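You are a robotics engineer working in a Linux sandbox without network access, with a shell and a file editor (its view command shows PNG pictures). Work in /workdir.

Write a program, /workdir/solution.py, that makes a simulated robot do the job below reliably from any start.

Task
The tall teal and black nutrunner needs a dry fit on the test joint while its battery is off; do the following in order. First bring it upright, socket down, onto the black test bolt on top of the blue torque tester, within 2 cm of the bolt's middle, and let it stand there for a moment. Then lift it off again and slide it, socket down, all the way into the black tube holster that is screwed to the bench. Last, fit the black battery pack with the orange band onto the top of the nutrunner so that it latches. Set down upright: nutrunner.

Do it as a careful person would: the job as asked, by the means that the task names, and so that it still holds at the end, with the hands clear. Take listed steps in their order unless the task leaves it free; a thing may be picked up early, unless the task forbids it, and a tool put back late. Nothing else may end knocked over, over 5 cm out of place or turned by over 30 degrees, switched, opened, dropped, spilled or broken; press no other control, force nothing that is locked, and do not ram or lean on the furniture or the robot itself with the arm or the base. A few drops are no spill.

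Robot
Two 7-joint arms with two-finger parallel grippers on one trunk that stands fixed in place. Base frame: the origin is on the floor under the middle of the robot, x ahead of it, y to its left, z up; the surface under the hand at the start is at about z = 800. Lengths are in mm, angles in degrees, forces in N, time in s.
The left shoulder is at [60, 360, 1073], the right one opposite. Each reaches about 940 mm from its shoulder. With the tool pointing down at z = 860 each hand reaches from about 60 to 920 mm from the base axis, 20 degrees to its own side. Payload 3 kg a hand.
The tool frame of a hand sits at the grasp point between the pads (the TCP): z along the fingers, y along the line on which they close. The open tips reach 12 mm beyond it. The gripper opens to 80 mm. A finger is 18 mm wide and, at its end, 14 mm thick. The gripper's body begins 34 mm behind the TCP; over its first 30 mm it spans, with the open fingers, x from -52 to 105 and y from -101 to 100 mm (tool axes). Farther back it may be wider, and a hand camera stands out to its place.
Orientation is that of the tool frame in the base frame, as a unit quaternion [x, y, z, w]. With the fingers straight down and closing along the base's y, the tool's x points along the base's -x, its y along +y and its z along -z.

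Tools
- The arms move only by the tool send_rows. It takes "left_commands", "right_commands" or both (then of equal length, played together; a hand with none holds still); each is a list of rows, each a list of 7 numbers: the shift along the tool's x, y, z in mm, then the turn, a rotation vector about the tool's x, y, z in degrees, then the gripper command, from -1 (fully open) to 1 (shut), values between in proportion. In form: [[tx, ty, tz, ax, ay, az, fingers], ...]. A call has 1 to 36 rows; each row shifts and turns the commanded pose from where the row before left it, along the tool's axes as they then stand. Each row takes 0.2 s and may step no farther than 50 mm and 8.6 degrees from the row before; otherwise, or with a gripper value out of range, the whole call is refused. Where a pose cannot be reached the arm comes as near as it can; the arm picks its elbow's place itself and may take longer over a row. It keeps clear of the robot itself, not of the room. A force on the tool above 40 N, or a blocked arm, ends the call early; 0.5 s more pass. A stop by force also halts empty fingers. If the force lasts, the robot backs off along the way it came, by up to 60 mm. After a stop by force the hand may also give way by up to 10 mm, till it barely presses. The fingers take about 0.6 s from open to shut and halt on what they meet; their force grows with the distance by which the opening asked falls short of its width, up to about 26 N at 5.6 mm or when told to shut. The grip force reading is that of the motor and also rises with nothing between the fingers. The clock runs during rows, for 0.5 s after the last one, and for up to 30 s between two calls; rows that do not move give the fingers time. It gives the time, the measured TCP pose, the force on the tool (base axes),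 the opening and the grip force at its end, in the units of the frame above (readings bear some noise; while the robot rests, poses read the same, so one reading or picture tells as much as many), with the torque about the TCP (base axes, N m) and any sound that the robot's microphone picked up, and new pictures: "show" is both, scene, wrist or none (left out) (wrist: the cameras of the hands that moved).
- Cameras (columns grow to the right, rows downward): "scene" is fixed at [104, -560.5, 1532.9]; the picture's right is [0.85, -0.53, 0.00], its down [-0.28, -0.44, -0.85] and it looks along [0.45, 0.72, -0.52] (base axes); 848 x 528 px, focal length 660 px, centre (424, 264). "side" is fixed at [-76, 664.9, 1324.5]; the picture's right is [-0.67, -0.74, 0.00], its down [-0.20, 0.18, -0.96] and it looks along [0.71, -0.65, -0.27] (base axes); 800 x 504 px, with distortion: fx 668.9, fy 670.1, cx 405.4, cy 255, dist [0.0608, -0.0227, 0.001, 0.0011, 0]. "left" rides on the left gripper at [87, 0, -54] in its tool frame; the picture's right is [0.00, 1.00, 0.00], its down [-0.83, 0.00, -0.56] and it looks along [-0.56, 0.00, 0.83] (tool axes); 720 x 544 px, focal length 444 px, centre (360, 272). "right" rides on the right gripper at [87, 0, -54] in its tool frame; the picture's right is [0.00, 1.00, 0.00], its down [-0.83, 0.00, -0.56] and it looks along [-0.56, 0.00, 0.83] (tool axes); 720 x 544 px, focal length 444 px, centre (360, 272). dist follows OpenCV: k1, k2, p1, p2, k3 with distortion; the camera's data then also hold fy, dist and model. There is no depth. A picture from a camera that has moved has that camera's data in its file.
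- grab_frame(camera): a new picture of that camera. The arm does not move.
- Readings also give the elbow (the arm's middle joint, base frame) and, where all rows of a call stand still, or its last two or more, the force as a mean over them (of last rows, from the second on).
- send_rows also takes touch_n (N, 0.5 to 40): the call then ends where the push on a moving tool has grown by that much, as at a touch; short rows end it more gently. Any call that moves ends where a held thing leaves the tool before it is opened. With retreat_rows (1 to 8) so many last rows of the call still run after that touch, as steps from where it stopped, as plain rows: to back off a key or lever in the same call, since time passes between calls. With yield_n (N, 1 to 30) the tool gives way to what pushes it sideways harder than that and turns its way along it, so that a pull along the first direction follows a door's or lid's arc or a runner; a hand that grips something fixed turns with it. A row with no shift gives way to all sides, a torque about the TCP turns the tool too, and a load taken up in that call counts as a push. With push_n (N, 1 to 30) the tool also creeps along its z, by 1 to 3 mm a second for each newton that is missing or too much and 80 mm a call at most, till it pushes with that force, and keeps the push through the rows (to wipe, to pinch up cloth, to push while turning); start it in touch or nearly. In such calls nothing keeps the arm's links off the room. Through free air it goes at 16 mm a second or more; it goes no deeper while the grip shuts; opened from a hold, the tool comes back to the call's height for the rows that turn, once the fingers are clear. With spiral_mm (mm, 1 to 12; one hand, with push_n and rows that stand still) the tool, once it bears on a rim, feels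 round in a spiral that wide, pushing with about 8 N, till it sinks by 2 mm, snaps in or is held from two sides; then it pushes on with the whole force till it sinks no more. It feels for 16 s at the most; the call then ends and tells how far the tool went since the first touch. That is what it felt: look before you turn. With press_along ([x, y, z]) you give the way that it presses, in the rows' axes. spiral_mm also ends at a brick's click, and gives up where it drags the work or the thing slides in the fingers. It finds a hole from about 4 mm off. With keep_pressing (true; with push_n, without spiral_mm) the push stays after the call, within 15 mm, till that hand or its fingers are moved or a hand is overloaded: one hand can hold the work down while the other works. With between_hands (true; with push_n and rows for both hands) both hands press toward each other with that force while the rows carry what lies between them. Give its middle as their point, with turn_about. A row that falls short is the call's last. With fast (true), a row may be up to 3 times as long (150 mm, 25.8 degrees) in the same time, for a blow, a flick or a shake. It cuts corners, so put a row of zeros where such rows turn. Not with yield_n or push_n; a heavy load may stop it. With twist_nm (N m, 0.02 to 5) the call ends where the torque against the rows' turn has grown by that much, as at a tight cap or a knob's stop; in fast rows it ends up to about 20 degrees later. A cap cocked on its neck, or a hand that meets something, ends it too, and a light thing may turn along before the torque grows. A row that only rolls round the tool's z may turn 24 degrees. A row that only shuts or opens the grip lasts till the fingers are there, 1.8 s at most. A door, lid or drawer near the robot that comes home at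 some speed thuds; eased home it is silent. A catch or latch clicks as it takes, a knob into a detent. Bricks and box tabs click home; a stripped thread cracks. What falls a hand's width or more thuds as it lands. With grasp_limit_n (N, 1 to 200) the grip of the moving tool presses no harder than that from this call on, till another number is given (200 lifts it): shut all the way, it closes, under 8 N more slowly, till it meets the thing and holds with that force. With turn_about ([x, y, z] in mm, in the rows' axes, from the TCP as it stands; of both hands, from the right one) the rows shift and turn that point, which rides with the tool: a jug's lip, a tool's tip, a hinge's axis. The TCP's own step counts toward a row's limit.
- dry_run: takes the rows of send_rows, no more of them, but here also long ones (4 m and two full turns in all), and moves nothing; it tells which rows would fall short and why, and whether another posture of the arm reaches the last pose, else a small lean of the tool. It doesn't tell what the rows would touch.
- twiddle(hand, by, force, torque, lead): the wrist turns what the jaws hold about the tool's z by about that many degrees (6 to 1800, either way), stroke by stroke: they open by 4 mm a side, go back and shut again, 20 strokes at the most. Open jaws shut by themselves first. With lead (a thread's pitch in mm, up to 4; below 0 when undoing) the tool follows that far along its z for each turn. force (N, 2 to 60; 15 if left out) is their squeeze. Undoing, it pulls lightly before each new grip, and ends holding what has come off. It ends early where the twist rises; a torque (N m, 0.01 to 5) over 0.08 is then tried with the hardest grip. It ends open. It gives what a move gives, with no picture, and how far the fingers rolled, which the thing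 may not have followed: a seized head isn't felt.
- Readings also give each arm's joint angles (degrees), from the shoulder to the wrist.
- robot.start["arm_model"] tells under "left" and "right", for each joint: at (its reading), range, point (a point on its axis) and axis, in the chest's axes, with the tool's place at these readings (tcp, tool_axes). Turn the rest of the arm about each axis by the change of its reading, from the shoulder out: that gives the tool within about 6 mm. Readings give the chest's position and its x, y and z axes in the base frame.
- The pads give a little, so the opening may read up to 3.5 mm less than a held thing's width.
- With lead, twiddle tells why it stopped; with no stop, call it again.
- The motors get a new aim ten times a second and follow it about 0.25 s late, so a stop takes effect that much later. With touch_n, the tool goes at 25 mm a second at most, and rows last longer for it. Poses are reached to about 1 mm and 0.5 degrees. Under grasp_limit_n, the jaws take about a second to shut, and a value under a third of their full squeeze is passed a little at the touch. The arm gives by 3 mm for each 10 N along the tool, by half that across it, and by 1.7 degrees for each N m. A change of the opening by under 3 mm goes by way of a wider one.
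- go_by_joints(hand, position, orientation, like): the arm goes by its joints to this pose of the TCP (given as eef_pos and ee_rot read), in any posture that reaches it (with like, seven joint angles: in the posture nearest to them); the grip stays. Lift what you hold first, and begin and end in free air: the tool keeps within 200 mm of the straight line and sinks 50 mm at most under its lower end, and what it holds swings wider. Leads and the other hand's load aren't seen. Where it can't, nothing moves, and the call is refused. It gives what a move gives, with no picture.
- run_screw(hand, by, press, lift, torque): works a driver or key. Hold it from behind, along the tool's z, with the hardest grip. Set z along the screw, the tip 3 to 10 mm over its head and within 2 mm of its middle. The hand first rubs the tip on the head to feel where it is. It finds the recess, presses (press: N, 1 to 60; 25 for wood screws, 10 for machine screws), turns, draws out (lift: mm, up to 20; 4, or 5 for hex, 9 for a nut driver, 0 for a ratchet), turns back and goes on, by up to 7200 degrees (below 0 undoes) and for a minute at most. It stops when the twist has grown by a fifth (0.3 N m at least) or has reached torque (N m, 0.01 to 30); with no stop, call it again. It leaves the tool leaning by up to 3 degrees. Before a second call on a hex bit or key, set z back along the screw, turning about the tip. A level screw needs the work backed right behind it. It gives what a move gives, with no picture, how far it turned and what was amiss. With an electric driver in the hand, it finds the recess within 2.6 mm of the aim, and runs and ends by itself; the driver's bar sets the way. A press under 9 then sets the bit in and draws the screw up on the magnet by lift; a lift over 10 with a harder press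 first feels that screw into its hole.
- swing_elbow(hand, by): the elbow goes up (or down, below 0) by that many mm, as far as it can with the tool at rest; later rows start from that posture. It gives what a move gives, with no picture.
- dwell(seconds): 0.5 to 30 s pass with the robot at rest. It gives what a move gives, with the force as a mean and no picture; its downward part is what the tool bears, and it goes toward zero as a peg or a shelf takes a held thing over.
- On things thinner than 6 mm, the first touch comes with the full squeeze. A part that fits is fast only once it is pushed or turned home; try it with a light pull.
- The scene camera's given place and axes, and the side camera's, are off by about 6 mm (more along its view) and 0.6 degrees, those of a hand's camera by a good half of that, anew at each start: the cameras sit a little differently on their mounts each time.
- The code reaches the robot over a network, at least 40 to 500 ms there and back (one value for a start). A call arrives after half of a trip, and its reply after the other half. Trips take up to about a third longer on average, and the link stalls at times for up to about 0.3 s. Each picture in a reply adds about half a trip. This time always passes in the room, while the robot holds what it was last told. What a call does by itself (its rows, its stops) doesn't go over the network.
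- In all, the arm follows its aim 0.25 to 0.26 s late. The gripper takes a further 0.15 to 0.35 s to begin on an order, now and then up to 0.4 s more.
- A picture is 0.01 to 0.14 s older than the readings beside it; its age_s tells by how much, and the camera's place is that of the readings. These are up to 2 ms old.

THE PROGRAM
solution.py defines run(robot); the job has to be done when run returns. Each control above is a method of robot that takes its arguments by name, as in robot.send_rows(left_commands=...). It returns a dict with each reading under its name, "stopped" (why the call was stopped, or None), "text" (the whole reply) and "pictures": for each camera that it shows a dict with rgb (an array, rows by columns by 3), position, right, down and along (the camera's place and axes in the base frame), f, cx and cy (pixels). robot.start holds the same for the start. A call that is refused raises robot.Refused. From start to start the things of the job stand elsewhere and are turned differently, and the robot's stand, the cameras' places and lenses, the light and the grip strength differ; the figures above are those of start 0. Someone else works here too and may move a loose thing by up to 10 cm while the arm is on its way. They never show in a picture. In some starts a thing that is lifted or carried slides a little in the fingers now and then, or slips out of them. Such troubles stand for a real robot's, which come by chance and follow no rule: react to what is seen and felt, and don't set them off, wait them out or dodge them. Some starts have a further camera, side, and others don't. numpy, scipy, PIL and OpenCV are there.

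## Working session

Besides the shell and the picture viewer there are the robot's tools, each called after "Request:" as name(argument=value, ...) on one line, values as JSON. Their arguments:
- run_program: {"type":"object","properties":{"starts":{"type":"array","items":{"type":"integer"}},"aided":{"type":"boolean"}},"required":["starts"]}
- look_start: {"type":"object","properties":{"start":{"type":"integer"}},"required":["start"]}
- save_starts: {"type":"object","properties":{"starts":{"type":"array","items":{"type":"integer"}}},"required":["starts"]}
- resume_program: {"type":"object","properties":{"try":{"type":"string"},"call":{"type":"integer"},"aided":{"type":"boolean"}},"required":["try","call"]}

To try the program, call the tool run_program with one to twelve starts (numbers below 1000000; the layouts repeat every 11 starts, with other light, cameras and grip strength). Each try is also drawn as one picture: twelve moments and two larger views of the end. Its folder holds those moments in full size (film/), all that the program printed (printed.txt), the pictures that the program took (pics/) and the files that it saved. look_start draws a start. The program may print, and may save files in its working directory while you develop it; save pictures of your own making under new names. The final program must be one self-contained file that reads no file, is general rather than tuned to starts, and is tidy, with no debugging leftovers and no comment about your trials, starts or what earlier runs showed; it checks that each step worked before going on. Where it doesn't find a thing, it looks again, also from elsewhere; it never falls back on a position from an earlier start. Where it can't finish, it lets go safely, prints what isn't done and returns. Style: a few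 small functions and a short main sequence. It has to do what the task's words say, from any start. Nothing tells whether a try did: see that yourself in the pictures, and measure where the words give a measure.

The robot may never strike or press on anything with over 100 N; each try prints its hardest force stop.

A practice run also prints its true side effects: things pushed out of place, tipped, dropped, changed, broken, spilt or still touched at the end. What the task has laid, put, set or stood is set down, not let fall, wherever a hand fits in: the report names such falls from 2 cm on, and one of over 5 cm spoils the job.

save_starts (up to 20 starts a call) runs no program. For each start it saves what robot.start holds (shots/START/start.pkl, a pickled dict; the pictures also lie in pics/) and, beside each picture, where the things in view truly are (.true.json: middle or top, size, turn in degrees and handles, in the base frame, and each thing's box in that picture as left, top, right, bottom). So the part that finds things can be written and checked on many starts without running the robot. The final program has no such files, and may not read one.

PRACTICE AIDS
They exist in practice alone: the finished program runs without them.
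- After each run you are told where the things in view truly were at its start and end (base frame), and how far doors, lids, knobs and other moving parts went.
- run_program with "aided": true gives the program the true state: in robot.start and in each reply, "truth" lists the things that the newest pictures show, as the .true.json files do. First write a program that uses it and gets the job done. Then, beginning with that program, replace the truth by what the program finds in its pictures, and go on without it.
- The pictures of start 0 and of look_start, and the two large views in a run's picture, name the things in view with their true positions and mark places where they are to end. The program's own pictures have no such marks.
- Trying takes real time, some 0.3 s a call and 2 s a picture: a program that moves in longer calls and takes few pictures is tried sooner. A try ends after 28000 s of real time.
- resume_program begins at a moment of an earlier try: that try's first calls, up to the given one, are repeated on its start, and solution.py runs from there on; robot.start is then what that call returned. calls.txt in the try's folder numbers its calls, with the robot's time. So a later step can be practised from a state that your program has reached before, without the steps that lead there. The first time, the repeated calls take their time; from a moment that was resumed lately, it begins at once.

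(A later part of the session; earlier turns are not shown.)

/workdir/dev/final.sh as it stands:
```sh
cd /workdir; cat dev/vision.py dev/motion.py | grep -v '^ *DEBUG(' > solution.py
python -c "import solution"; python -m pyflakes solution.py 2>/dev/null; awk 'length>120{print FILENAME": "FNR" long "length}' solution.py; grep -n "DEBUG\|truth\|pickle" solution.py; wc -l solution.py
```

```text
truly, at the end (base frame, mm): cordless nutrunner middle [721.0, 221.0, 955.0], turned -23.0 degrees; torque tester middle [680.0, 75.0, 826.0], turned -90.0 degrees; tool holster top [720.0, 220.0, 812.0], turned -90.0 degrees; battery pack middle [723.0, 222.0, 1121.0], turned -23.0 degrees; direction switch middle [747.0, 204.0, 1077.0], slid to 0.0 (shut 0.0, open 12.0); nutrunner trigger middle [732.0, 246.0, 1015.0], slid to -0.0 (shut 0.0, open 6.0); left nest clamp middle [705.0, -320.0, 882.0], turned to 0.0 degrees (shut 0.0, open 100.0); seat pan middle [729.0, -560.0, 843.0], turned -90.0 degrees; alignment pin middle [645.0, -250.0, 827.0], turned -70.0 degrees; pallet switch middle [675.0, 405.0, 882.0], turned to 0.0 degrees (shut 0.0, open 90.0); alignment pin middle [645.0, -215.0, 827.0], turned -90.0 degrees; emergency stop button middle [770.0, 390.0, 898.0], slid to 0.0 (shut 0.0, open 8.0); test bolt middle [700.0, 75.0, 856.0], turned to -0.0 degrees (shut 0.0, open 790.0); right nest clamp middle [705.0, -801.0, 882.0], turned to 0.0 degrees (shut 0.0, open 100.0)
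truly, parts that move: nutrunner trigger slides from 0 (shut) to 6 (open) mm: -0 at the start, -0 to -0 on the way, -0 at the end; left nest clamp turns from 0 (shut) to 100 (open) degrees: 0 at the start, 0 to 0 on the way, 0 at the end; pallet switch turns from 0 (shut) to 90 (open) degrees: 0 at the start, 0 to 0 on the way, 0 at the end; slide switch turns from 0 (shut) to 90 (open) degrees: 0 at the start, 0 to 0 on the way, 0 at the end; emergency stop button slides from 0 (shut) to 8 (open) mm: 0 at the start, 0 to 0 on the way, 0 at the end; right nest clamp turns from 0 (shut) to 100 (open) degrees: 0 at the start, 0 to 0 on the way, 0 at the end; direction switch slides from 0 (shut) to 12 (open) mm: 0 at the start, 0 to 0 on the way, 0 at the end; test bolt turns from 0 (shut) to 790 (open) degrees: 0 at the start, 0 to 0 on the way, -0 at the end
                                                                                                                                                                                                                                                                                                                                                                                                                                                                                                                                                                                                                                                                                                                                                                                                                                                                                                                                                                                                                                                                                                                                                                                                                                                                                                                                                                                                                                                                                                                                                                                        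                                                                                                                                                                                                                                                                                                                                                                                                                                                                                                                                                                                                                                                                                                                                                                                                                                                                                                                                                                                                   RETURNED

start 56: the program ran to its end; ended at 892 s after 192 calls; force stops 0; side effects: bolt was pushed out of place; bolt was pushed out of place; picture: runs/051_start56/film.png
truly, at the start (base frame, mm): cordless nutrunner middle [606.0, 155.0, 940.0], turned -34.0 degrees; torque tester middle [680.0, 125.0, 826.0], turned -90.0 degrees; tool holster top [720.0, 270.0, 812.0], turned -90.0 degrees; direction switch middle [627.0, 134.0, 1062.0], slid to 0.0 (shut 0.0, open 12.0); nutrunner trigger middle [621.0, 177.0, 1000.0], slid to -0.0 (shut 0.0, open 6.0); pallet switch middle [675.0, 455.0, 882.0], turned to 0.0 degrees (shut 0.0, open 90.0); battery pack middle [480.0, -100.0, 826.0], turned -90.0 degrees; left nest clamp middle [705.0, -270.0, 882.0], turned to 0.0 degrees (shut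 0.0, open 100.0); flange bolt middle [645.0, -85.0, 826.0], turned -44.0 degrees; flange bolt middle [645.0, -40.0, 826.0], turned -67.0 degrees; flange bolt middle [680.0, -85.0, 826.0], turned 25.0 degrees; emergency stop button middle [770.0, 440.0, 898.0], slid to 0.0 (shut 0.0, open 8.0); alignment pin middle [645.0, -165.0, 827.0], turned -90.0 degrees; flange bolt middle [680.0, -40.0, 826.0], turned 2.0 degrees; alignment pin middle [645.0, -200.0, 827.0], turned -70.0 degrees; flange bolt middle [645.0, 5.0, 826.0], turned -90.0 degrees
truly, at the end (base frame, mm): cordless nutrunner middle [552.0, -35.0, 824.0], turned -175.0 degrees; torque tester middle [680.0, 125.0, 826.0], turned -90.0 degrees; tool holster top [720.0, 270.0, 812.0], turned -90.0 degrees; seat pan middle [729.0, -510.0, 843.0], turned -90.0 degrees; left nest clamp middle [705.0, -270.0, 882.0], turned to 0.0 degrees (shut 0.0, open 100.0); pallet switch middle [675.0, 455.0, 882.0], turned to 0.0 degrees (shut 0.0, open 90.0); alignment pin middle [645.0, -200.0, 827.0], turned -70.0 degrees; emergency stop button middle [770.0, 440.0, 898.0], slid to 0.0 (shut 0.0, open 8.0)
truly, parts that move: direction switch slides from 0 (shut) to 12 (open) mm: 0 at the start, 0 to 0.2 on the way, -0 at the end; nutrunner trigger slides from 0 (shut) to 6 (open) mm: -0 at the start, -0 to -0 on the way, -0 at the end; pallet switch turns from 0 (shut) to 90 (open) degrees: 0 at the start, 0 to 0 on the way, 0 at the end; left nest clamp turns from 0 (shut) to 100 (open) degrees: 0 at the start, 0 to 0 on the way, 0 at the end; emergency stop button slides from 0 (shut) to 8 (open) mm: 0 at the start, 0 to 0 on the way, 0 at the end; right nest clamp turns from 0 (shut) to 100 (open) degrees: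 0 at the start, 0 to 0 on the way, 0 at the end; slide switch turns from 0 (shut) to 90 (open) degrees: 0 at the start, 0 to 0 on the way, 0 at the end; test bolt turns from 0 (shut) to 790 (open) degrees: 0 at the start, 0 to 0.4 on the way, 0.4 at the end
                                                                                                                                                                                                                                                                                                                                                                                                                                                                                                                                                                                                                                                                                                                                                                                                                                                                                                                                                                                                                                                                                                                                                                                                                                                                                                                                                                                                                                                                                                                                                                                                                                                                                                                                                                                                                                                                                                                                                                                                                                                                                                                                                                                                                             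                                                                                                                                                                                                                                                                                                                                                              RETURNED

start 57: the program ran to its end; ended at 617 s after 221 calls; force stops 0; side effects: none; picture: runs/051_start57/film.png
truly, at the start (base frame, mm): cordless nutrunner middle [357.0, 190.0, 940.0], turned 133.0 degrees; torque tester middle [630.0, 75.0, 826.0], turned -90.0 degrees; tool holster top [670.0, 220.0, 812.0], turned -90.0 degrees; direction switch middle [341.0, 216.0, 1062.0], slid to 0.0 (shut 0.0, open 12.0); pallet switch middle [625.0, 405.0, 882.0], turned to 0.0 degrees (shut 0.0, open 90.0); slide switch middle [625.0, 495.0, 882.0], turned to 0.0 degrees (shut 0.0, open 90.0); emergency stop button middle [720.0, 390.0, 898.0], slid to 0.0 (shut 0.0, open 8.0); clamp switch middle [625.0, 585.0, 882.0], turned to 0.0 degrees (shut 0.0, open 90.0); reset button middle [715.0, 495.0, 876.0], slid to -0.0 (shut 0.0, open 4.0); nutrunner trigger middle [337.0, 172.0, 1000.0], slid to -0.0 (shut 0.0, open 6.0); feeder switch middle [715.0, 585.0, 882.0], turned to 0.0 degrees (shut 0.0, open 90.0); main switch middle [625.0, 675.0, 882.0], turned to 90.0 degrees (shut 0.0, open 90.0)
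truly, at the end (base frame, mm): cordless nutrunner middle [670.0, 221.0, 954.0], turned -23.0 degrees; torque tester middle [630.0, 75.0, 826.0], turned -90.0 degrees; tool holster top [670.0, 220.0, 812.0], turned -90.0 degrees; battery pack middle [671.0, 223.0, 1120.0], turned -23.0 degrees; nutrunner trigger middle [681.0, 247.0, 1014.0], slid to -0.0 (shut 0.0, open 6.0); left nest clamp middle [655.0, -320.0, 882.0], turned to 0.0 degrees (shut 0.0, open 100.0); seat pan middle [679.0, -560.0, 843.0], turned -90.0 degrees; alignment pin middle [595.0, -250.0, 827.0], turned -70.0 degrees; pallet switch middle [625.0, 405.0, 882.0], turned to 0.0 degrees (shut 0.0, open 90.0); alignment pin middle [595.0, -215.0, 827.0], turned -90.0 degrees; test bolt middle [650.0, 75.0, 856.0], turned to 0.0 degrees (shut 0.0, open 790.0); emergency stop button middle [720.0, 390.0, 898.0], slid to 0.0 (shut 0.0, open 8.0)
truly, parts that move: direction switch slides from 0 (shut) to 12 (open) mm: 0 at the start, 0 to 0 on the way, 0 at the end; pallet switch turns from 0 (shut) to 90 (open) degrees: 0 at the start, 0 to 0 on the way, 0 at the end; slide switch turns from 0 (shut) to 90 (open) degrees: 0 at the start, 0 to 0 on the way, 0 at the end; emergency stop button slides from 0 (shut) to 8 (open) mm: 0 at the start, 0 to 0 on the way, 0 at the end; clamp switch turns from 0 (shut) to 90 (open) degrees: 0 at the start, 0 to 0 on the way, 0 at the end; reset button slides from 0 (shut) to 4 (open) mm: -0 at the start, -0 to -0 on the way, -0 at the end; nutrunner trigger slides from 0 (shut) to 6 (open) mm: -0 at the start, -0 to -0 on the way, -0 at the end; feeder switch turns from 0 (shut) to 90 (open) degrees: 0 at the start, 0 to 0 on the way, 0 at the end
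                                                                                                                                                                                                                                                                                                                                                                                                                                                                                                                                                                                                                                                                                                                                                                                                                                                                                                                                                                                                                                                                                                                                                                                                                                                                                                                                                                                                                                                                                                                                                                                                                                                                                                                                                                                                                                                                                                                                                                                                                                                                                                                                                                                                                                                                                                                                                                                                                                                                                                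                                                                                           RETURNED

start 58: the program ran to its end; ended at 970 s after 262 calls; force stops 2, the hardest at 46 N; side effects: none; picture: runs/051_start58/film.png
truly, at the start (base frame, mm): cordless nutrunner middle [489.0, 30.0, 940.0], turned 113.0 degrees; torque tester middle [730.0, 75.0, 826.0], turned -90.0 degrees; tool holster top [770.0, 220.0, 812.0], turned -90.0 degrees; direction switch middle [483.0, 59.0, 1062.0], slid to 0.0 (shut 0.0, open 12.0); nutrunner trigger middle [464.0, 19.0, 1000.0], slid to -0.0 (shut 0.0, open 6.0); battery pack middle [530.0, -150.0, 826.0], turned -90.0 degrees
truly, at the end (base frame, mm): cordless nutrunner middle [586.0, -621.0, 824.0], turned 176.0 degrees; torque tester middle [730.0, 75.0, 826.0], turned -90.0 degrees; tool holster top [770.0, 220.0, 812.0], turned -90.0 degrees; nutrunner trigger middle [590.0, -563.0, 855.0], slid to -0.0 (shut 0.0, open 6.0); left nest clamp middle [755.0, -319.0, 882.0], turned to 0.0 degrees (shut 0.0, open 100.0); alignment pin middle [695.0, -250.0, 827.0], turned -70.0 degrees; pallet switch middle [725.0, 405.0, 882.0], turned to 0.0 degrees (shut 0.0, open 90.0); alignment pin middle [695.0, -215.0, 827.0], turned -90.0 degrees; battery pack middle [530.0, -150.0, 826.0], turned -90.0 degrees
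truly, parts that move: direction switch slides from 0 (shut) to 12 (open) mm: 0 at the start, 0 to 0.1 on the way, 0.1 at the end; nutrunner trigger slides from 0 (shut) to 6 (open) mm: -0 at the start, -0 to -0 on the way, -0 at the end; left nest clamp turns from 0 (shut) to 100 (open) degrees: 0 at the start, 0 to 0 on the way, 0 at the end; test bolt turns from 0 (shut) to 790 (open) degrees: 0 at the start, 0 to 0 on the way, 0 at the end; pallet switch turns from 0 (shut) to 90 (open) degrees: 0 at the start, 0 to 0 on the way, 0 at the end; emergency stop button slides from 0 (shut) to 8 (open) mm: 0 at the start, 0 to 0 on the way, 0 at the end; scanner trigger slides from 0 (shut) to 4 (open) mm: -0 at the start, -0 to -0 on the way, -0 at the end; slide switch turns from 0 (shut) to 90 (open) degrees: 0 at the start, 0 to 0 on the way, 0 at the end
                                                                                                                                                                                                                                                                                                                                                                                                                                                                                                                                                                                                                                                                                                                                                                                                                                                                                                                                                                                                                                                                                                                                                                                                                                                                                                                                                                                                                                                                                                                                                                                        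                                                                                                                                                                                                                                                                                                                                                                                                                                                                                                                                                                                                                                                                                                                                                                                                                                                                                                                                                                                                   RETURNED

start 59: the program ran to its end; ended at 671 s after 226 calls; force stops 0; side effects: none; picture: runs/051_start59/film.png
truly, at the start (base frame, mm): cordless nutrunner middle [399.0, 296.0, 940.0], turned -179.0 degrees; torque tester middle [680.0, 125.0, 826.0], turned -90.0 degrees; tool holster top [720.0, 270.0, 812.0], turned -90.0 degrees; direction switch middle [369.0, 301.0, 1062.0], slid to 0.0 (shut 0.0, open 12.0); nutrunner trigger middle [399.0, 269.0, 1000.0], slid to -0.0 (shut 0.0, open 6.0); flange bolt middle [645.0, -40.0, 826.0], turned -67.0 degrees; flange bolt middle [645.0, -85.0, 826.0], turned -44.0 degrees; flange bolt middle [645.0, 5.0, 826.0], turned -90.0 degrees; battery pack middle [480.0, -100.0, 826.0], turned -90.0 degrees; flange bolt middle [680.0,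 -40.0, 826.0], turned 2.0 degrees; flange bolt middle [680.0, -85.0, 826.0], turned 25.0 degrees; flange bolt middle [680.0, 5.0, 826.0], turned -21.0 degrees; flange bolt middle [715.0, -40.0, 826.0], turned 71.0 degrees; bolt tray middle [680.0, -40.0, 818.0], turned -90.0 degrees; flange bolt middle [715.0, 5.0, 826.0], turned 48.0 degrees; test bolt middle [700.0, 125.0, 856.0], turned to 0.0 degrees (shut 0.0, open 790.0)
truly, at the end (base frame, mm): cordless nutrunner middle [720.0, 271.0, 953.0], turned -21.0 degrees; torque tester middle [680.0, 125.0, 826.0], turned -90.0 degrees; tool holster top [720.0, 270.0, 812.0], turned -90.0 degrees; battery pack middle [721.0, 273.0, 1119.0], turned -21.0 degrees; direction switch middle [746.0, 256.0, 1075.0], slid to 0.0 (shut 0.0, open 12.0); nutrunner trigger middle [730.0, 297.0, 1012.0], slid to -0.0 (shut 0.0, open 6.0); seat pan middle [729.0, -510.0, 843.0], turned -90.0 degrees; left nest clamp middle [705.0, -270.0, 882.0], turned to 0.0 degrees (shut 0.0, open 100.0); pallet switch middle [675.0, 455.0, 882.0], turned to 0.0 degrees (shut 0.0, open 90.0); emergency stop button middle [770.0, 440.0, 898.0], slid to 0.0 (shut 0.0, open 8.0); test bolt middle [700.0, 125.0, 856.0], turned to 0.1 degrees (shut 0.0, open 790.0); alignment pin middle [645.0, -200.0, 827.0], turned -70.0 degrees
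truly, parts that move: direction switch slides from 0 (shut) to 12 (open) mm: 0 at the start, 0 to 0 on the way, 0 at the end; nutrunner trigger slides from 0 (shut) to 6 (open) mm: -0 at the start, -0 to -0 on the way, -0 at the end; test bolt turns from 0 (shut) to 790 (open) degrees: 0 at the start, 0 to 0.1 on the way, 0.1 at the end; left nest clamp turns from 0 (shut) to 100 (open) degrees: 0 at the start, 0 to 0 on the way, 0 at the end; pallet switch turns from 0 (shut) to 90 (open) degrees: 0 at the start, 0 to 0 on the way, 0 at the end; emergency stop button slides from 0 (shut) to 8 (open) mm: 0 at the start, 0 to 0 on the way, 0 at the end; scanner trigger slides from 0 (shut) to 4 (open) mm: -0 at the start, -0 to -0 on the way, -0 at the end; slide switch turns from 0 (shut) to 90 (open) degrees: 0 at the start, 0 to 0 on the way, 0 at the end
                                                                                                                                                                                                                                                                                                                                                                                                                                                                                                                                                                                                                                                                                                                                                                                                                                                                                                                                                                                                                                                                                                                                                                                                                                                                                                                                                                                                                                                                                                                                                                                        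                                                                                                                                                                                                                                                                                                                                                                                                                                                                                                                                                                                                                                                                                                                                                                                                                                                                                                                                                                                                   RETURNED

start 60: the program ran to its end; ended at 467 s after 168 calls; force stops 0; side effects: none; picture: runs/051_start60/film.png
truly, at the start (base frame, mm): cordless nutrunner middle [582.0, 83.0, 940.0], turned 170.0 degrees; torque tester middle [730.0, 125.0, 826.0], turned -90.0 degrees; tool holster top [770.0, 270.0, 812.0], turned -90.0 degrees; direction switch middle [554.0, 94.0, 1062.0], slid to 0.0 (shut 0.0, open 12.0); nutrunner trigger middle [577.0, 56.0, 1000.0], slid to -0.0 (shut 0.0, open 6.0); left nest clamp middle [755.0, -270.0, 882.0], turned to 0.0 degrees (shut 0.0, open 100.0)
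truly, at the end (base frame, mm): cordless nutrunner middle [771.0, 271.0, 954.0], turned -23.0 degrees; torque tester middle [730.0, 125.0, 826.0], turned -90.0 degrees; tool holster top [770.0, 270.0, 812.0], turned -90.0 degrees; battery pack middle [773.0, 272.0, 1120.0], turned -23.0 degrees; direction switch middle [797.0, 254.0, 1076.0], slid to 0.1 (shut 0.0, open 12.0); nutrunner trigger middle [782.0, 296.0, 1014.0], slid to -0.0 (shut 0.0, open 6.0); seat pan middle [779.0, -510.0, 843.0], turned -90.0 degrees; left nest clamp middle [755.0, -270.0, 882.0], turned to 0.0 degrees (shut 0.0, open 100.0); pallet switch middle [725.0, 455.0, 882.0], turned to 0.0 degrees (shut 0.0, open 90.0); right nest clamp middle [755.0, -751.0, 882.0], turned to 0.0 degrees (shut 0.0, open 100.0); emergency stop button middle [820.0, 440.0, 898.0], slid to 0.0 (shut 0.0, open 8.0); test bolt middle [750.0, 125.0, 856.0], turned to 0.0 degrees (shut 0.0, open 790.0); alignment pin middle [695.0, -200.0, 827.0], turned -70.0 degrees
truly, parts that move: direction switch slides from 0 (shut) to 12 (open) mm: 0 at the start, 0 to 0.2 on the way, 0.1 at the end; nutrunner trigger slides from 0 (shut) to 6 (open) mm: -0 at the start, -0 to -0 on the way, -0 at the end; left nest clamp turns from 0 (shut) to 100 (open) degrees: 0 at the start, 0 to 0 on the way, 0 at the end; right nest clamp turns from 0 (shut) to 100 (open) degrees: 0 at the start, 0 to 0 on the way, 0 at the end; test bolt turns from 0 (shut) to 790 (open) degrees: 0 at the start, 0 to 0 on the way, 0 at the end; pallet switch turns from 0 (shut) to 90 (open) degrees: 0 at the start, 0 to 0 on the way, 0 at the end; emergency stop button slides from 0 (shut) to 8 (open) mm: 0 at the start, 0 to 0 on the way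, 0 at the end; scanner trigger slides from 0 (shut) to 4 (open) mm: -0 at the start, -0 to -0 on the way, -0 at the end
                                                                                                                                                                                                                                                                                                                                                                                                                                                                                                                                                                                                                                                                                                                                                                                                                                                                                                                                                                                                                                                                                                                                                                                                                                                                                                                                                                                                                                                                                                                                                                                                                                                                                                                                                                                                                                                                                                                                                                                                                                                                                                                                                                                                                                                                                                                                                                       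                                                                                                                                                                                                                    RETURNED

start 61: the program ran to its end; ended at 399 s after 160 calls; force stops 0; side effects: none; picture: runs/051_start61/film.png
truly, at the start (base frame, mm): cordless nutrunner middle [490.0, -26.0, 940.0], turned 139.0 degrees; torque tester middle [680.0, 25.0, 826.0], turned -90.0 degrees; tool holster top [720.0, 170.0, 812.0], turned -90.0 degrees; direction switch middle [471.0, -2.0, 1062.0], slid to 0.0 (shut 0.0, open 12.0); nutrunner trigger middle [472.0, -47.0, 1000.0], slid to -0.0 (shut 0.0, open 6.0); battery pack middle [480.0, -200.0, 826.0], turned -90.0 degrees; left nest clamp middle [705.0, -370.0, 882.0], turned to 0.0 degrees (shut 0.0, open 100.0); flange bolt middle [645.0, -185.0, 826.0], turned -44.0 degrees; pallet switch middle [675.0, 355.0, 882.0], turned to 0.0 degrees (shut 0.0, open 90.0); alignment pin middle [645.0, -265.0, 827.0], turned -90.0 degrees; test bolt middle [700.0, 25.0, 856.0], turned to 0.0 degrees (shut 0.0, open 790.0); flange bolt middle [645.0, -140.0, 826.0], turned -67.0 degrees; alignment pin middle [645.0, -300.0, 827.0], turned -70.0 degrees; flange bolt middle [680.0, -185.0, 826.0], turned 25.0 degrees
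truly, at the end (base frame, mm): cordless nutrunner middle [721.0, 171.0, 956.0], turned -26.0 degrees; torque tester middle [680.0, 25.0, 826.0], turned -90.0 degrees; tool holster top [720.0, 170.0, 812.0], turned -90.0 degrees; battery pack middle [722.0, 173.0, 1122.0], turned -26.0 degrees; direction switch middle [745.0, 154.0, 1078.0], slid to 0.2 (shut 0.0, open 12.0); nutrunner trigger middle [733.0, 196.0, 1016.0], slid to -0.0 (shut 0.0, open 6.0); left nest clamp middle [705.0, -370.0, 882.0], turned to 0.0 degrees (shut 0.0, open 100.0); seat pan middle [729.0, -610.0, 843.0], turned -90.0 degrees; alignment pin middle [645.0, -300.0, 827.0], turned -70.0 degrees; alignment pin middle [645.0, -265.0, 827.0], turned -90.0 degrees; pallet switch middle [675.0, 355.0, 882.0], turned to 0.0 degrees (shut 0.0, open 90.0); emergency stop button middle [770.0, 340.0, 898.0], slid to 0.0 (shut 0.0, open 8.0); test bolt middle [700.0, 25.0, 856.0], turned to -0.0 degrees (shut 0.0, open 790.0); flange bolt middle [645.0, -185.0, 826.0], turned -44.0 degrees; flange bolt middle [680.0, -185.0, 826.0], turned 25.0 degrees
truly, parts that move: direction switch slides from 0 (shut) to 12 (open) mm: 0 at the start, 0 to 0.2 on the way, 0.2 at the end; nutrunner trigger slides from 0 (shut) to 6 (open) mm: -0 at the start, -0 to -0 on the way, -0 at the end; left nest clamp turns from 0 (shut) to 100 (open) degrees: 0 at the start, 0 to 0 on the way, 0 at the end; pallet switch turns from 0 (shut) to 90 (open) degrees: 0 at the start, 0 to 0 on the way, 0 at the end; test bolt turns from 0 (shut) to 790 (open) degrees: 0 at the start, 0 to 0 on the way, -0 at the end; emergency stop button slides from 0 (shut) to 8 (open) mm: 0 at the start, 0 to 0 on the way, 0 at the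 end; scanner trigger slides from 0 (shut) to 4 (open) mm: -0 at the start, -0 to -0 on the way, -0 at the end; slide switch turns from 0 (shut) to 90 (open) degrees: 0 at the start, 0 to 0 on the way, 0 at the end
                                                                                                                                                                                                                                                                                                                                                                                                                                                                                                                                                                                                                                                                                                                                                                                                                                                                                                                                                                                                                                                                                                                                                                                                                                                                                                                                                                                                                                                                                                                                                                                                                                                                                                                                                                                                                                                                                                                                                                                                                                                                                                                                                                                                                                                                         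                                                                                                                                                                                                                                                                                                                  RETURNED

start 62: the program ran to its end; ended at 833 s after 194 calls; force stops 0; side effects: none; picture: runs/051_start62/film.png
truly, at the start (base frame, mm): cordless nutrunner middle [444.0, 192.0, 940.0], turned -100.0 degrees; torque tester middle [680.0, 75.0, 826.0], turned -90.0 degrees; tool holster top [720.0, 220.0, 812.0], turned -90.0 degrees; direction switch middle [433.0, 164.0, 1062.0], slid to 0.0 (shut 0.0, open 12.0); nutrunner trigger middle [471.0, 187.0, 1000.0], slid to -0.0 (shut 0.0, open 6.0); pallet switch middle [675.0, 405.0, 882.0], turned to 0.0 degrees (shut 0.0, open 90.0); battery pack middle [480.0, -150.0, 826.0], turned -90.0 degrees; flange bolt middle [645.0, -135.0, 826.0], turned -44.0 degrees; flange bolt middle [645.0, -90.0, 826.0], turned -67.0 degrees; flange bolt middle [645.0, -45.0, 826.0], turned -90.0 degrees; flange bolt middle [680.0, -135.0, 826.0], turned 25.0 degrees; left nest clamp middle [705.0, -320.0, 882.0], turned to 0.0 degrees (shut 0.0, open 100.0); flange bolt middle [680.0, -90.0, 826.0], turned 2.0 degrees; slide switch middle [675.0, 495.0, 882.0], turned to 0.0 degrees (shut 0.0, open 90.0)
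truly, at the end (base frame, mm): cordless nutrunner middle [796.0, 27.0, 857.0], turned -73.0 degrees; torque tester middle [680.0, 75.0, 826.0], turned -90.0 degrees; tool holster top [720.0, 220.0, 812.0], turned -90.0 degrees; left nest clamp middle [705.0, -320.0, 882.0], turned to 0.0 degrees (shut 0.0, open 100.0); seat pan middle [729.0, -560.0, 843.0], turned -90.0 degrees; alignment pin middle [645.0, -250.0, 827.0], turned -70.0 degrees; pallet switch middle [675.0, 405.0, 882.0], turned to 0.0 degrees (shut 0.0, open 90.0); alignment pin middle [645.0, -215.0, 827.0], turned -90.0 degrees; right nest clamp middle [705.0, -801.0, 882.0], turned to 0.0 degrees (shut 0.0, open 100.0); emergency stop button middle [770.0, 390.0, 898.0], slid to 0.0 (shut 0.0, open 8.0); slide switch middle [675.0, 495.0, 882.0], turned to 0.0 degrees (shut 0.0, open 90.0)
truly, parts that move: direction switch slides from 0 (shut) to 12 (open) mm: 0 at the start, 0 to 0.1 on the way, -0 at the end; nutrunner trigger slides from 0 (shut) to 6 (open) mm: -0 at the start, -0 to -0 on the way, -0 at the end; pallet switch turns from 0 (shut) to 90 (open) degrees: 0 at the start, 0 to 0 on the way, 0 at the end; left nest clamp turns from 0 (shut) to 100 (open) degrees: 0 at the start, 0 to 0 on the way, 0 at the end; slide switch turns from 0 (shut) to 90 (open) degrees: 0 at the start, 0 to 0 on the way, 0 at the end; right nest clamp turns from 0 (shut) to 100 (open) degrees: 0 at the start, 0 to 0 on the way, 0 at the end; test bolt turns from 0 (shut) to 790 (open) degrees: 0 at the start, 0 to 0 on the way, -0 at the end; emergency stop button slides from 0 (shut) to 8 (open) mm: 0 at the start, 0 to 0 on the way, 0 at the end
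                                                                                                                                                                                                                                                                                                                                                                                                                                                                                                                                                                                                                                                                                                                                                                                                                                                                                                                                                                                                                                                                                                                                                                                                                                                                                                                                                                                                                                                                                                                                                                                                                                                                                                                                                                                                                                                                                                                                                                                                                                                                                                                                                                                                                                                                                                                                                                                                                                                                                                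                                                                                           RETURNED
```

```bash
cd /workdir; python dev/brief.py 051 420; sh dev/final.sh
```

```text
== 051_start52 RETURNED ['387.1'] hold62 p6 p6 p0 hold62 p-1 p1 hold49 SNAP
== 051_start53 RETURNED ['399.4'] hold61 p0 hold62 p32 p-1 p0 hold49 SNAP
== 051_start54 RETURNED ['376.1'] hold61 p-1 hold62 p-2 p0 hold50 SNAP
== 051_start55 RETURNED ['411.1'] hold61 p0 hold62 p33 p33 p-1 p1 hold49 SNAP
== 051_start56 RETURNED ['891.6'] hold62 p0 [152s #12] N is not to be seen at the fingers. [235s #17] N is not to be seen. [304s #22] N is not to be seen. [369s #27] N is not to be seen. [435s #32] N is not to be seen. [500s #37] N is not to be seen. [564s #42] N is not to be seen. [625s #47] N is not to be seen. [687s #52] N is not to be seen. [751s #57] N is not to be seen. [815s #62] N is not to be seen. [879s #67] N is not to be seen. [891s #67] 
== 051_start57 RETURNED ['616.7'] hold62 SLIP dry_fit/bring/carry/move [93s #7] N slipped out of the left hand. down hold62 p0 hold62 p-6 p-1 hold50 SLIP fit_battery/carry/move [497s #37] battery slipped out of the left hand. hold50 SNAP
== 051_start58 RETURNED ['970.0'] hold62 SLIP dry_fit/lift_nutrunner/brin [91s #6] N slipped out of the left hand. down hold62 [211s #13] N slipped out of the left hand. down hold61 [368s #24] Trouble: a move fell short (stopped in row 4 (ri down [472s #31] N is not to be seen. [535s #36] N is not to be seen. [599s #41] N is not to be seen. [659s #46] N is not to be seen. [717s #51] N is not to be seen. [776s #56] N is not to be seen. [836s #61] N is
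== 051_start59 RETURNED ['670.6'] hold62 p5 p5 p5 p5 p-1 hold61 p-6 p19 p-3 hold49 SLIP fit_battery/carry/move [397s #33] battery slipped out of the left hand. hold49 SLIP fit_battery/carry/move [470s #39] battery slipped out of the left hand. hold49 SLIP fit_battery/carry/move [540s #45] battery slipped out of the left hand. hold49 SNAP
== 051_start60 RETURNED ['466.4'] hold62 p-1 hold61 p-2 p-2 hold49 SLIP fit_battery/carry/move [343s #28] battery slipped out of the left hand. hold49 SNAP
== 051_start61 RETURNED ['398.8'] hold62 p6 p6 p6 p1 hold61 p-1 p2 hold50 SNAP
== 051_start62 RETURNED ['833.2'] hold61 p-1 [142s #12] N is not to be seen at the fingers. [216s #17] N is not to be seen. [280s #22] N is not to be seen. [343s #27] N is not to be seen. [405s #32] N is not to be seen. [468s #37] N is not to be seen. [526s #42] N is not to be seen. [583s #47] N is not to be seen. [642s #52] N is not to be seen. [701s #57] N is not to be seen. [761s #62] N is not to be seen. [822s #67] N is not to be seen. [833s #67]
== 051_start211 RETURNED ['372.1'] hold61 p0 hold61 p-2 p-2 hold50 SNAP
906 solution.py
```

```bash
cd /workdir; ls; ls dev; cat dev/motion.py
```

```text
__pycache__
dev
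pics
runs
shots
solution.py
start0
aided.py
base.py
bench.py
boltcheck.py
brief.py
build.sh
cal_test.py
dims.py
dims2.py
e1.py
e2.py
e3.py
e4.py
e5.py
e6.py
e7.py
e8.py
ed.py
final.sh
final_044.py
final_046.py
ik.py
inject.py
inject2.py
lg.sh
m0.py
mont.py
motion.py
motion_old.py
motion_v2.py
motion_v3.py
motion_v4.py
motion_v5.py
motion_v6.py
near.py
ortho.py
shots.py
state.py
summ.py
t1.py
t2.py
tail.py
vision.py
vision_v2.py
vision_v3.py
vision_v4.py
vision_v5.py
vision_v6.py
vt.py
x1.py
x2.py
x3.py
x4.py
x5.py
x6.py


# ---------------------------------------------------------------- the arm

class Trouble(Exception):
    """A step has not worked."""


class Line:
    """A hand's straight way to a pose; call it with a share of the way. The wrist turns as its range allows."""

    def __init__(self, arm, goal):
        before, after = (wrap(pose.yaw, heading(pose.p, arm.name) - 45) for pose in (arm.tool, goal))
        self.start, self.shift, self.yaw = arm.tool, goal.p - arm.tool.p, after - before
        self.rest = Pose(R=arm.tool.R.T @ turn("Z", -self.yaw) @ goal.R).rotation

    def __call__(self, share):
        axes = turn("Z", share * self.yaw) @ self.start.R @ spin(share * self.rest)
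        return Pose(self.start.p + share * self.shift, axes)

    def steps(self, step):
        return max(np.linalg.norm(self.shift) / step, (abs(self.yaw) + np.linalg.norm(self.rest)) / 8.2)


class Arm:
    """One arm, the mount of its camera, and the thing it holds with that thing's pose in the hand.

    With a station, a pose on the other arm's load, the hand goes along with that load.
    """

    def __init__(self, robot, name):
        self.robot, self.name, self.reply = robot, name, robot.start
        self.grip, self.mount, self.lookouts = -1.0, Pose(), deque(LOOKOUTS)
        self.other = self.station = self.thing = self.held = None
        self.snapped = False

    def read(self, key):
        return np.array(self.reply[f"{self.name}_{key}"], float)

    @property
    def tool(self):
        return Pose(self.read("eef_pos"), Rotation.from_quat(self.read("ee_rot")).as_matrix())

    @property
    def load(self):
        return self.tool * self.held

    def finger(self, side):
        return self.tool((FINGER + Y * self.read("finger_gap") / 2) * (1, side, 1))

    def rows(self, way):
        """The commands that lead the hand through some poses."""
        steps = [a.inverse() * b for a, b in zip([self.tool, *way], way)]
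        return {f"{self.name}_commands": [np.r_[step.p, step.rotation, self.grip].round(4).tolist() for step in steps]}

    def call(self, control, **arguments):
        try:
            self.reply = self.other.reply = control(**arguments)
        except self.robot.Refused as refusal:
            raise Trouble(f"a move was refused ({refusal})") from None

    def send(self, **arguments):
        self.call(self.robot.send_rows, **arguments)
        self.snapped |= "heard: snap" in self.reply["text"]
        if self.thing and (self.read("finger_gap") < 20 or "left the tool" in self.reply["text"]):
            lost, self.thing = self.thing, None
            raise Trouble(f"the {lost.name} slipped out of the {self.name} hand")

    def move(self, goal, step=40.0, **options):
        """Go straight to a pose; False if a touch that the options ask for ended the move."""
        lines, commands = {self: Line(self, goal)}, {}
        if self.thing and self.other.station:
            lines[self.other] = Line(self.other, goal * self.held * self.other.station)
        steps, ramp = max(line.steps(step) for line in lines.values()), [0.15, 0.4, 0.7] * (step > 5)
        if steps > 30:
            return self.move(lines[self](0.5), step, **options) and self.move(goal, step, **options)
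        shares = np.cumsum([*ramp, *[1] * max(int(steps + 1 - 2 * sum(ramp)), 1), *ramp[::-1], 0, 0])
        for arm, line in lines.items():
            commands |= arm.rows([pose + -overreach(pose, arm.name) for pose in map(line, shares / shares[-1])])
        self.send(**commands, **options)
        if "out of reach" in self.reply["text"] or self.reply["stopped"] and not options:
            raise Trouble(f"a move fell short ({self.reply['stopped'] or 'out of reach'})")
        return not self.reply["stopped"]

    def swing(self, goal):
        """Go to a pose by the joints."""
        self.call(self.robot.go_by_joints, hand=self.name, like=POSTURE,
                  position=goal.p.tolist(), orientation=Rotation.from_matrix(goal.R).as_quat().tolist())

    def shift(self, by, step=25.0, **options):
        return self.move(self.tool + by, step, **options)

    def carry(self, goal, step=25.0, **options):
        """Move the held thing to a pose."""
        return self.move(goal * self.held.inverse(), step, **options)

    def wait(self, rows, **options):
        self.send(**self.rows([self.tool] * rows), **options)

    def force(self):
        self.wait(4)
        return self.read("contact_force" if self.reply["stopped"] else "mean force")

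    def part(self, gap):
        """Set the fingers a gap apart."""
        self.grip = max(1 - gap / 40, -1)
        self.wait(4)

    def hold(self, thing, pose):
        """Shut the fingers on a thing; whether they met it."""
        self.grip = 1
        self.wait(5, grasp_limit_n=200)
        if self.read("finger_gap") > 35:
            self.thing, self.held = thing, self.tool.inverse() * pose
        return bool(self.thing)

    def open(self, gap):
        """Ease the squeeze off first, so that the pads do not flick what they held."""
        for force in (12, 5, 2):
            self.wait(3, grasp_limit_n=force)
        self.thing = None
        self.part(self.read("finger_gap") + 4.5)
        self.part(gap)

    def look(self):
        """A new view, with the fingers masked out."""
        self.wait(1, show="wrist")
        view = View(self.reply["pictures"][self.name], self.mount, self.tool)
        view.hide(self.finger(-1))
        view.hide(self.finger(1))
        if self.station or self.other.station:
            view.hide(self.other.finger(1))
        return view


# ---------------------------------------------------------------- finding things

def lookouts(arm):
    """Views over the bench, from one place after another."""
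    for lookout in arm.lookouts:
        arm.move(pointing_down(*lookout))
        yield arm.look()


def find(arm, *things):
    """Look over the bench for one of the things; returns it and its pose."""
    for view in lookouts(arm):
        if found := search(view, *things):
            return found
    raise Trouble(f"the {things[0].name} is not to be seen")


def look_round(arm, places):
    """find the torque tester and the holster"""
    withdraw(arm.other)
    fixtures, views = [TESTER, HOLSTER], []
    for view in lookouts(arm):
        views.append(view)
        for thing in (NUTRUNNER, *fixtures):
            if thing.name not in places and (found := search(view, thing)):
                places[thing.name] = found[1]
        if all(thing.name in places for thing in fixtures):
            break
    else:
        raise Trouble("the tester or the holster is not to be seen")
    poses = [places.pop(thing.name) for thing in fixtures]
    for offset, yaw, lean in SIDES:
        arm.move(pointing_down((poses[0].p + poses[1].p) / 2 + offset, yaw, lean))
        views.append(arm.look())
    if NUTRUNNER.name in places:
        for view, part in product(views, NUTRUNNER.parts):
            view.hide(places[NUTRUNNER.name](part.points * (1.15, 1.15, 1)))
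    poses, mount = fit(views, fixtures, poses, LEVEL, MOUNT)
    for thing, pose in zip(fixtures, poses):
        DEBUG('cal', thing.name, pose, np.array([100 * support(view, thing, pose) for view in views]).round())
        if sum(support(view, thing, pose) > 0.7 for view in views) < 2:
            raise Trouble(f"the views of the {thing.name} do not agree")
        places[thing.name] = pose
    arm.mount = arm.mount * mount


def look_near(view, thing, pose):
    """Measure a thing at the fingers, where it may have slid or turned from a pose."""
    chance, pivot, best = np.random.default_rng(0), pose(thing.anchor), sighting(view, thing, pose, IN_HAND)
    for k in range(250):
        if best.support > 0.81 - k / 2000:
            break
        start, spread = (best.pose, chance.random() ** 1.5) if k % 2 else (pose, chance.random() ** 0.5)
        slides = chance.normal(0, spread * SLIDE, (4, 6))
        guesses = [Pose(pivot + slide[:3], spin(slide[3:])) * (start + -pivot) for slide in slides]
        guess = max(guesses, key=lambda guess: match(view, thing, guess, 0)[0])
        best = best_of([best, sighting(view, thing, guess, IN_HAND)])
    DEBUG('near', best.support, k, best.pose)
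    if best.support < 0.6:
        raise Trouble(f"the {thing.name} is not to be seen at the fingers")
    return best.pose


def look_at_load(arm):
    """Measure how the held thing sits in the fingers; returns how far its foot has shifted there."""
    left = arm if arm.name == "left" else arm.other
    before, seen = arm.held, look_near(left.look(), arm.thing, arm.load)
    arm.held = arm.tool.inverse() * seen
    DEBUG('held', arm.held.p, np.linalg.norm(arm.held.p - before.p))
    return np.linalg.norm(arm.held.p - before.p)


def see_at(arm, thing, home):
    """Measure a thing that has been let go at home."""
    pose = look_near(arm.look(), thing, home)
    if np.linalg.norm(pose.p - home.p) > 8:
        raise Trouble(f"the {thing.name} is not where it was put")
    return pose


# ---------------------------------------------------------------- handling

def rise(arm):
    """Open the fingers wide and slowly lift the hand clear."""
    arm.part(80)
    arm.move(arm.tool.at_height(max(arm.tool.p[2], TRAVEL)), 6)


def on_bare_bench(pose, places):
    """Whether a place lies between the robot and the fixtures."""
    return places[TESTER.name].inverse()(pose.p)[1] < -105


def grasps(thing, pose, places):
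    """The grasps on a thing that the hand reaches from above; first those upright and clear of the holster."""
    post = places[HOLSTER.name](np.linspace(0 * Z, 295 * Z))

    def merit(grasp):
        hand = pose * grasp
        room = np.linalg.norm((abs(hand.inverse()(post) - (26, 0, -170)) - (79, 101, 136)).clip(0), axis=1).min()
        return min(room, 40) + hand.tilt / 10 - abs(wrap(hand.yaw - heading(hand.p) + 20)) / 180

    return sorted((grasp for grasp in thing.grasps if (pose * grasp).tilt > 130), key=merit, reverse=True)


def reach_for(arm, thing, pose, grasp):
    """Come down round a thing in stages, aiming anew at each, and shut the fingers; whether they hold it."""
    arm.move((pose * grasp).at_height(TRAVEL))
    if thing is not NUTRUNNER:
        arm.move(pose * grasp + 220 * Z, 6, touch_n=3)
    for height in (55, 0) if thing is NUTRUNNER else (150, 80, 0):
        found = refind(arm.look(), thing, pose)
        if not found:
            arm.lookouts.rotate(-1)  # The next search begins from another place.
            raise Trouble(f"the {thing.name} is not where it was seen")
        pose = found[1]
        for goal in (pose * grasp).at_height(arm.tool.p[2]), pose * grasp + height * Z:
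            if not arm.move(goal, 6, touch_n=3):
                return False
    return arm.hold(thing, pose)


def take_hold(arm, places, thing, pose):
    """Grip a thing by the first grasp that the hand has room for."""
    for grasp in grasps(thing, pose, places):
        if reach_for(arm, thing, pose, grasp):
            return
        rise(arm)
    raise Trouble(f"the {thing.name} could not be grasped")


def let_go(arm, gap=80):
    """Give the held thing's weight to what is under it, and open gently."""
    for _ in range(6):
        if arm.force()[2] > -2:
            break
        arm.shift(-0.8 * Z, 1)
    arm.open(gap)


def put_down(arm, places):
    """Set the held thing down on the bare bench, upright if the grasp allows it."""
    spot = places[TESTER.name](FREE_SPOT)
    if arm.thing is TIPPED:  # The hand cannot lie level this low; the battery rocks the last few degrees by itself.
        hand = pointing_down(spot + 70 * Z, -90, -55)
    else:
        yaw = carried(spot).yaw if arm.other.station else -60 - arm.held.inverse().yaw
        hand = upright(spot + 25 * Z, yaw) * arm.held.inverse()
    for pose in (arm.tool.at_height(hand.p[2] + 90), hand + 90 * Z, hand):
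        arm.move(pose, 25)
    if arm.thing is NUTRUNNER:
        with suppress(Trouble):
            bring(arm, upright(arm.load.p, arm.load.yaw))
    arm.shift(-80 * Z, 2.5, touch_n=3)
    let_go(arm)
    arm.shift(-70 * arm.tool.R[:, 2], 8)
    rise(arm)


def bring(arm, goal):
    """Carry the held thing to a pose, making up for any shift in the fingers."""
    arm.carry(goal)
    for _ in range(3):
        shifted = look_at_load(arm)
        arm.carry(goal)
        if shifted < 1.5:
            return


def lower_into(arm, home, clearance):
    """Lower the nutrunner to home; where it catches on an edge, lift it and try just beside."""
    for offset in PROBES:
        bring(arm, home + (*offset, clearance))
        arm.shift(-(clearance + 6) * Z, 1.5, touch_n=4)
        DEBUG('probe', arm.load.p - home.p)
        if arm.load.p[2] < home.p[2] + 3:
            return
    raise Trouble("the nutrunner's socket does not go in")


# ---------------------------------------------------------------- the job

def post(guard, collar):
    """Put the right hand's fingers loosely round the nutrunner, so that its head cannot fall through."""
    try:
        guard.swing(collar * Pose(-110 * Z) + 20 * Z)
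    except Trouble:
        return print("The right hand cannot get at the nutrunner; the left one carries it alone.")
    guard.station = COLLAR
    guard.move(collar * Pose(-55 * Z), 25)
    guard.move(collar, 8)
    guard.part(46)


def withdraw(guard):
    """Take the right hand off the nutrunner, if it is there, and park it."""
    guard.part(80)
    if guard.station:
        guard.station = None
        guard.shift(-110 * guard.tool.R[:, 2], 15)
    guard.swing(pointing_down(*PARKING))


def catch(arm, places):
    """Shut the guard's fingers on the nutrunner that has dropped into them, and stand it on the bench."""
    guard = arm.other
    if guard.hold(NUTRUNNER, guard.tool * COLLAR.inverse() + -38 * Z):
        guard.station, arm.station = None, HEAD_GRASP + 60 * Z
        try:
            arm.shift(25 * Z, 8)
            arm.part(80)
            put_down(guard, places)
        finally:
            guard.station, arm.station, guard.thing = COLLAR, None, None


def lift_nutrunner(arm, places):
    """Grip the nutrunner, turn it where it stands, and lift it with the right hand as a guard."""
    take_hold(arm, places, NUTRUNNER, places.pop(NUTRUNNER.name, None) or find(arm, NUTRUNNER)[1])
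    if abs(wrap(arm.load.yaw - carried(arm.load.p).yaw)) > 4:
        arm.carry(carried(arm.load.p))
    look_at_load(arm)
    post(arm.other, arm.load * COLLAR)
    bring(arm, arm.load.at_height(BENCH + 110))


def stands_free(arm, home):
    """Let the nutrunner go between the guard's loose fingers; take hold again if it leans on them."""
    arm.other.part(58)
    let_go(arm, 74)
    with suppress(Trouble):
        if see_at(arm, NUTRUNNER, home).tilt < 0.7:
            return True
    arm.other.part(46)
    if not arm.hold(NUTRUNNER, home):
        raise Trouble("the nutrunner has tipped out of the hand")
    return False


def stand_on_bolt(arm, home):
    """Seat the nutrunner on the bolt, anew till it stands there by itself."""
    for _ in range(6):
        lower_into(arm, home, 12)
        if stands_free(arm, home):
            return
        look_at_load(arm)
        arm.carry(Pose(arm.load.p, home.R), 3)
        arm.other.part(46)
        arm.shift(20 * Z, 8)
    raise Trouble("the nutrunner will not stand on the bolt")


def leave_standing(arm, home):
    """Take both hands off the nutrunner; the left one is centred first, so that it passes the contact plate."""
    withdraw(arm.other)
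    arm.part(80)
    arm.move(see_at(arm, NUTRUNNER, home) * (HEAD_GRASP + Y), 2)
    rise(arm)


def dry_fit(arm, places):
    """stand the nutrunner on the test bolt"""
    home = carried(places[TESTER.name](ON_BOLT * Z))
    lift_nutrunner(arm, places)
    bring(arm, home + 45 * Z)
    stand_on_bolt(arm, home)
    leave_standing(arm, home)
    arm.robot.dwell(seconds=3)
    places[NUTRUNNER.name] = see_at(arm, NUTRUNNER, home)


def slide_home(arm, home):
    """Feel the nutrunner's wider shaft into the tube and push it down to the bottom."""
    for _ in range(6):
        arm.wait(10, push_n=4, spiral_mm=4, press_along=(-Z @ arm.tool.R).tolist())
        look_at_load(arm)
        DEBUG('probe', arm.load.p - home.p)
        if arm.load.p[2] < home.p[2] + 4:
            return
        arm.carry(home.at_height(arm.load.p[2] + 3), 3)
    raise Trouble("the nutrunner does not go all the way into the holster")


def holster(arm, places):
    """slide the nutrunner into the holster"""
    home = carried(places[HOLSTER.name](IN_HOLSTER * Z))
    lift_nutrunner(arm, places)
    bring(arm, home * Pose((0, -50, 92)))
    lower_into(arm, home + 44 * Z, 44)
    withdraw(arm.other)
    slide_home(arm, home)
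    let_go(arm)
    rise(arm)
    places[NUTRUNNER.name] = see_at(arm, NUTRUNNER, home)


def contacts_reversed(view, pose):
    """Whether the battery's gold contacts are on its -y end, going by the end that faces the camera."""
    end = 31 * np.sign(pose.inverse()(view.camera.p)[1])
    r, g, b = sample(view.soft, view.project(pose(list(product(range(-16, 17), [end], range(2, 8)))))[None])[0].T
    DEBUG('gold', np.percentile((r - b) / (g + 0.15), 80), end)
    return (np.percentile((r - b) / (g + 0.15), 80) > 0.12) == (end < 0)


def latch(arm, seat):
    """Set the battery on the head and slide it against the contact plate till it snaps in or holds against a pull."""
    arm.snapped = False
    for side in (0, 0, 1.5, -1.5):
        bring(arm, seat * Pose((side, -16, 22)))
        for push, force in ((-30 * Z, 2), (30 * seat.R[:, 1], 5), (-6 * Z, 5)):
            arm.shift(push, 1.5, touch_n=force)
            if arm.snapped:
                return
        arm.shift(10 * Z, 3)
        if arm.force()[2] < -8:
            return arm.shift(-15 * Z, 1.5, touch_n=4)
    raise Trouble("the battery does not latch")


def lift_battery(arm, places):
    """Lift the battery and see which end has the contacts; if it has tipped over, stand it up first."""
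    for _ in range(4):
        take_hold(arm, places, *find(arm, BATTERY, TIPPED))
        if arm.thing is BATTERY:
            break
        put_down(arm, places)
    else:
        raise Trouble("the battery will not stand up")
    arm.shift(25 * Z, 8)
    look_at_load(arm)
    if contacts_reversed(arm.look(), arm.load):
        arm.held = arm.held * upright(0 * Z, 180)


def fit_battery(arm, places):
    """latch the battery onto the nutrunner"""
    seat = places[NUTRUNNER.name] * Pose(280 * Z)
    aside = upright(places[TESTER.name](FREE_SPOT), seat.yaw).at_height(seat.p[2] + 40)
    lift_battery(arm, places)
    height = BENCH + 60 if on_bare_bench(arm.load, places) else aside.p[2]
    for pose in (arm.load.at_height(height), aside.at_height(height), aside, seat * Pose((0, -16, 40))):
        arm.carry(pose)
    look_at_load(arm)
    latch(arm, seat)
    let_go(arm)
    rise(arm)
    see_at(arm, BATTERY, seat)
    arm.shift((-150, 0, 60))


def clear_hand(arm, places):
    """Set down whatever is held, open the fingers and lift the hand clear."""
    for _ in range(2):
        with suppress(Trouble):
            if arm.thing:
                put_down(arm, places)
                withdraw(arm.other)
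        with suppress(Trouble):
            if arm.other.station and not arm.thing:
                catch(arm, places)
        with suppress(Trouble):
            if arm.other.station:
                withdraw(arm.other)
    with suppress(Trouble):
        rise(arm)


def achieve(step, arm, places):
    """Do a step, beginning it anew after any trouble; whether it is done."""
    for _ in range(12):
        try:
            step(arm, places)
            return True
        except Trouble as trouble:
            print(f"Trouble: {trouble}.")
        clear_hand(arm, places)
    return False


def run(robot):
    arm, guard, places = Arm(robot, "left"), Arm(robot, "right"), {}
    arm.other, guard.other = guard, arm
    steps = [look_round, dry_fit, holster, fit_battery]
    while steps and achieve(steps[0], arm, places):
        steps.pop(0)
    for step in steps:
        print(f"Not done: {step.__doc__}.")
```

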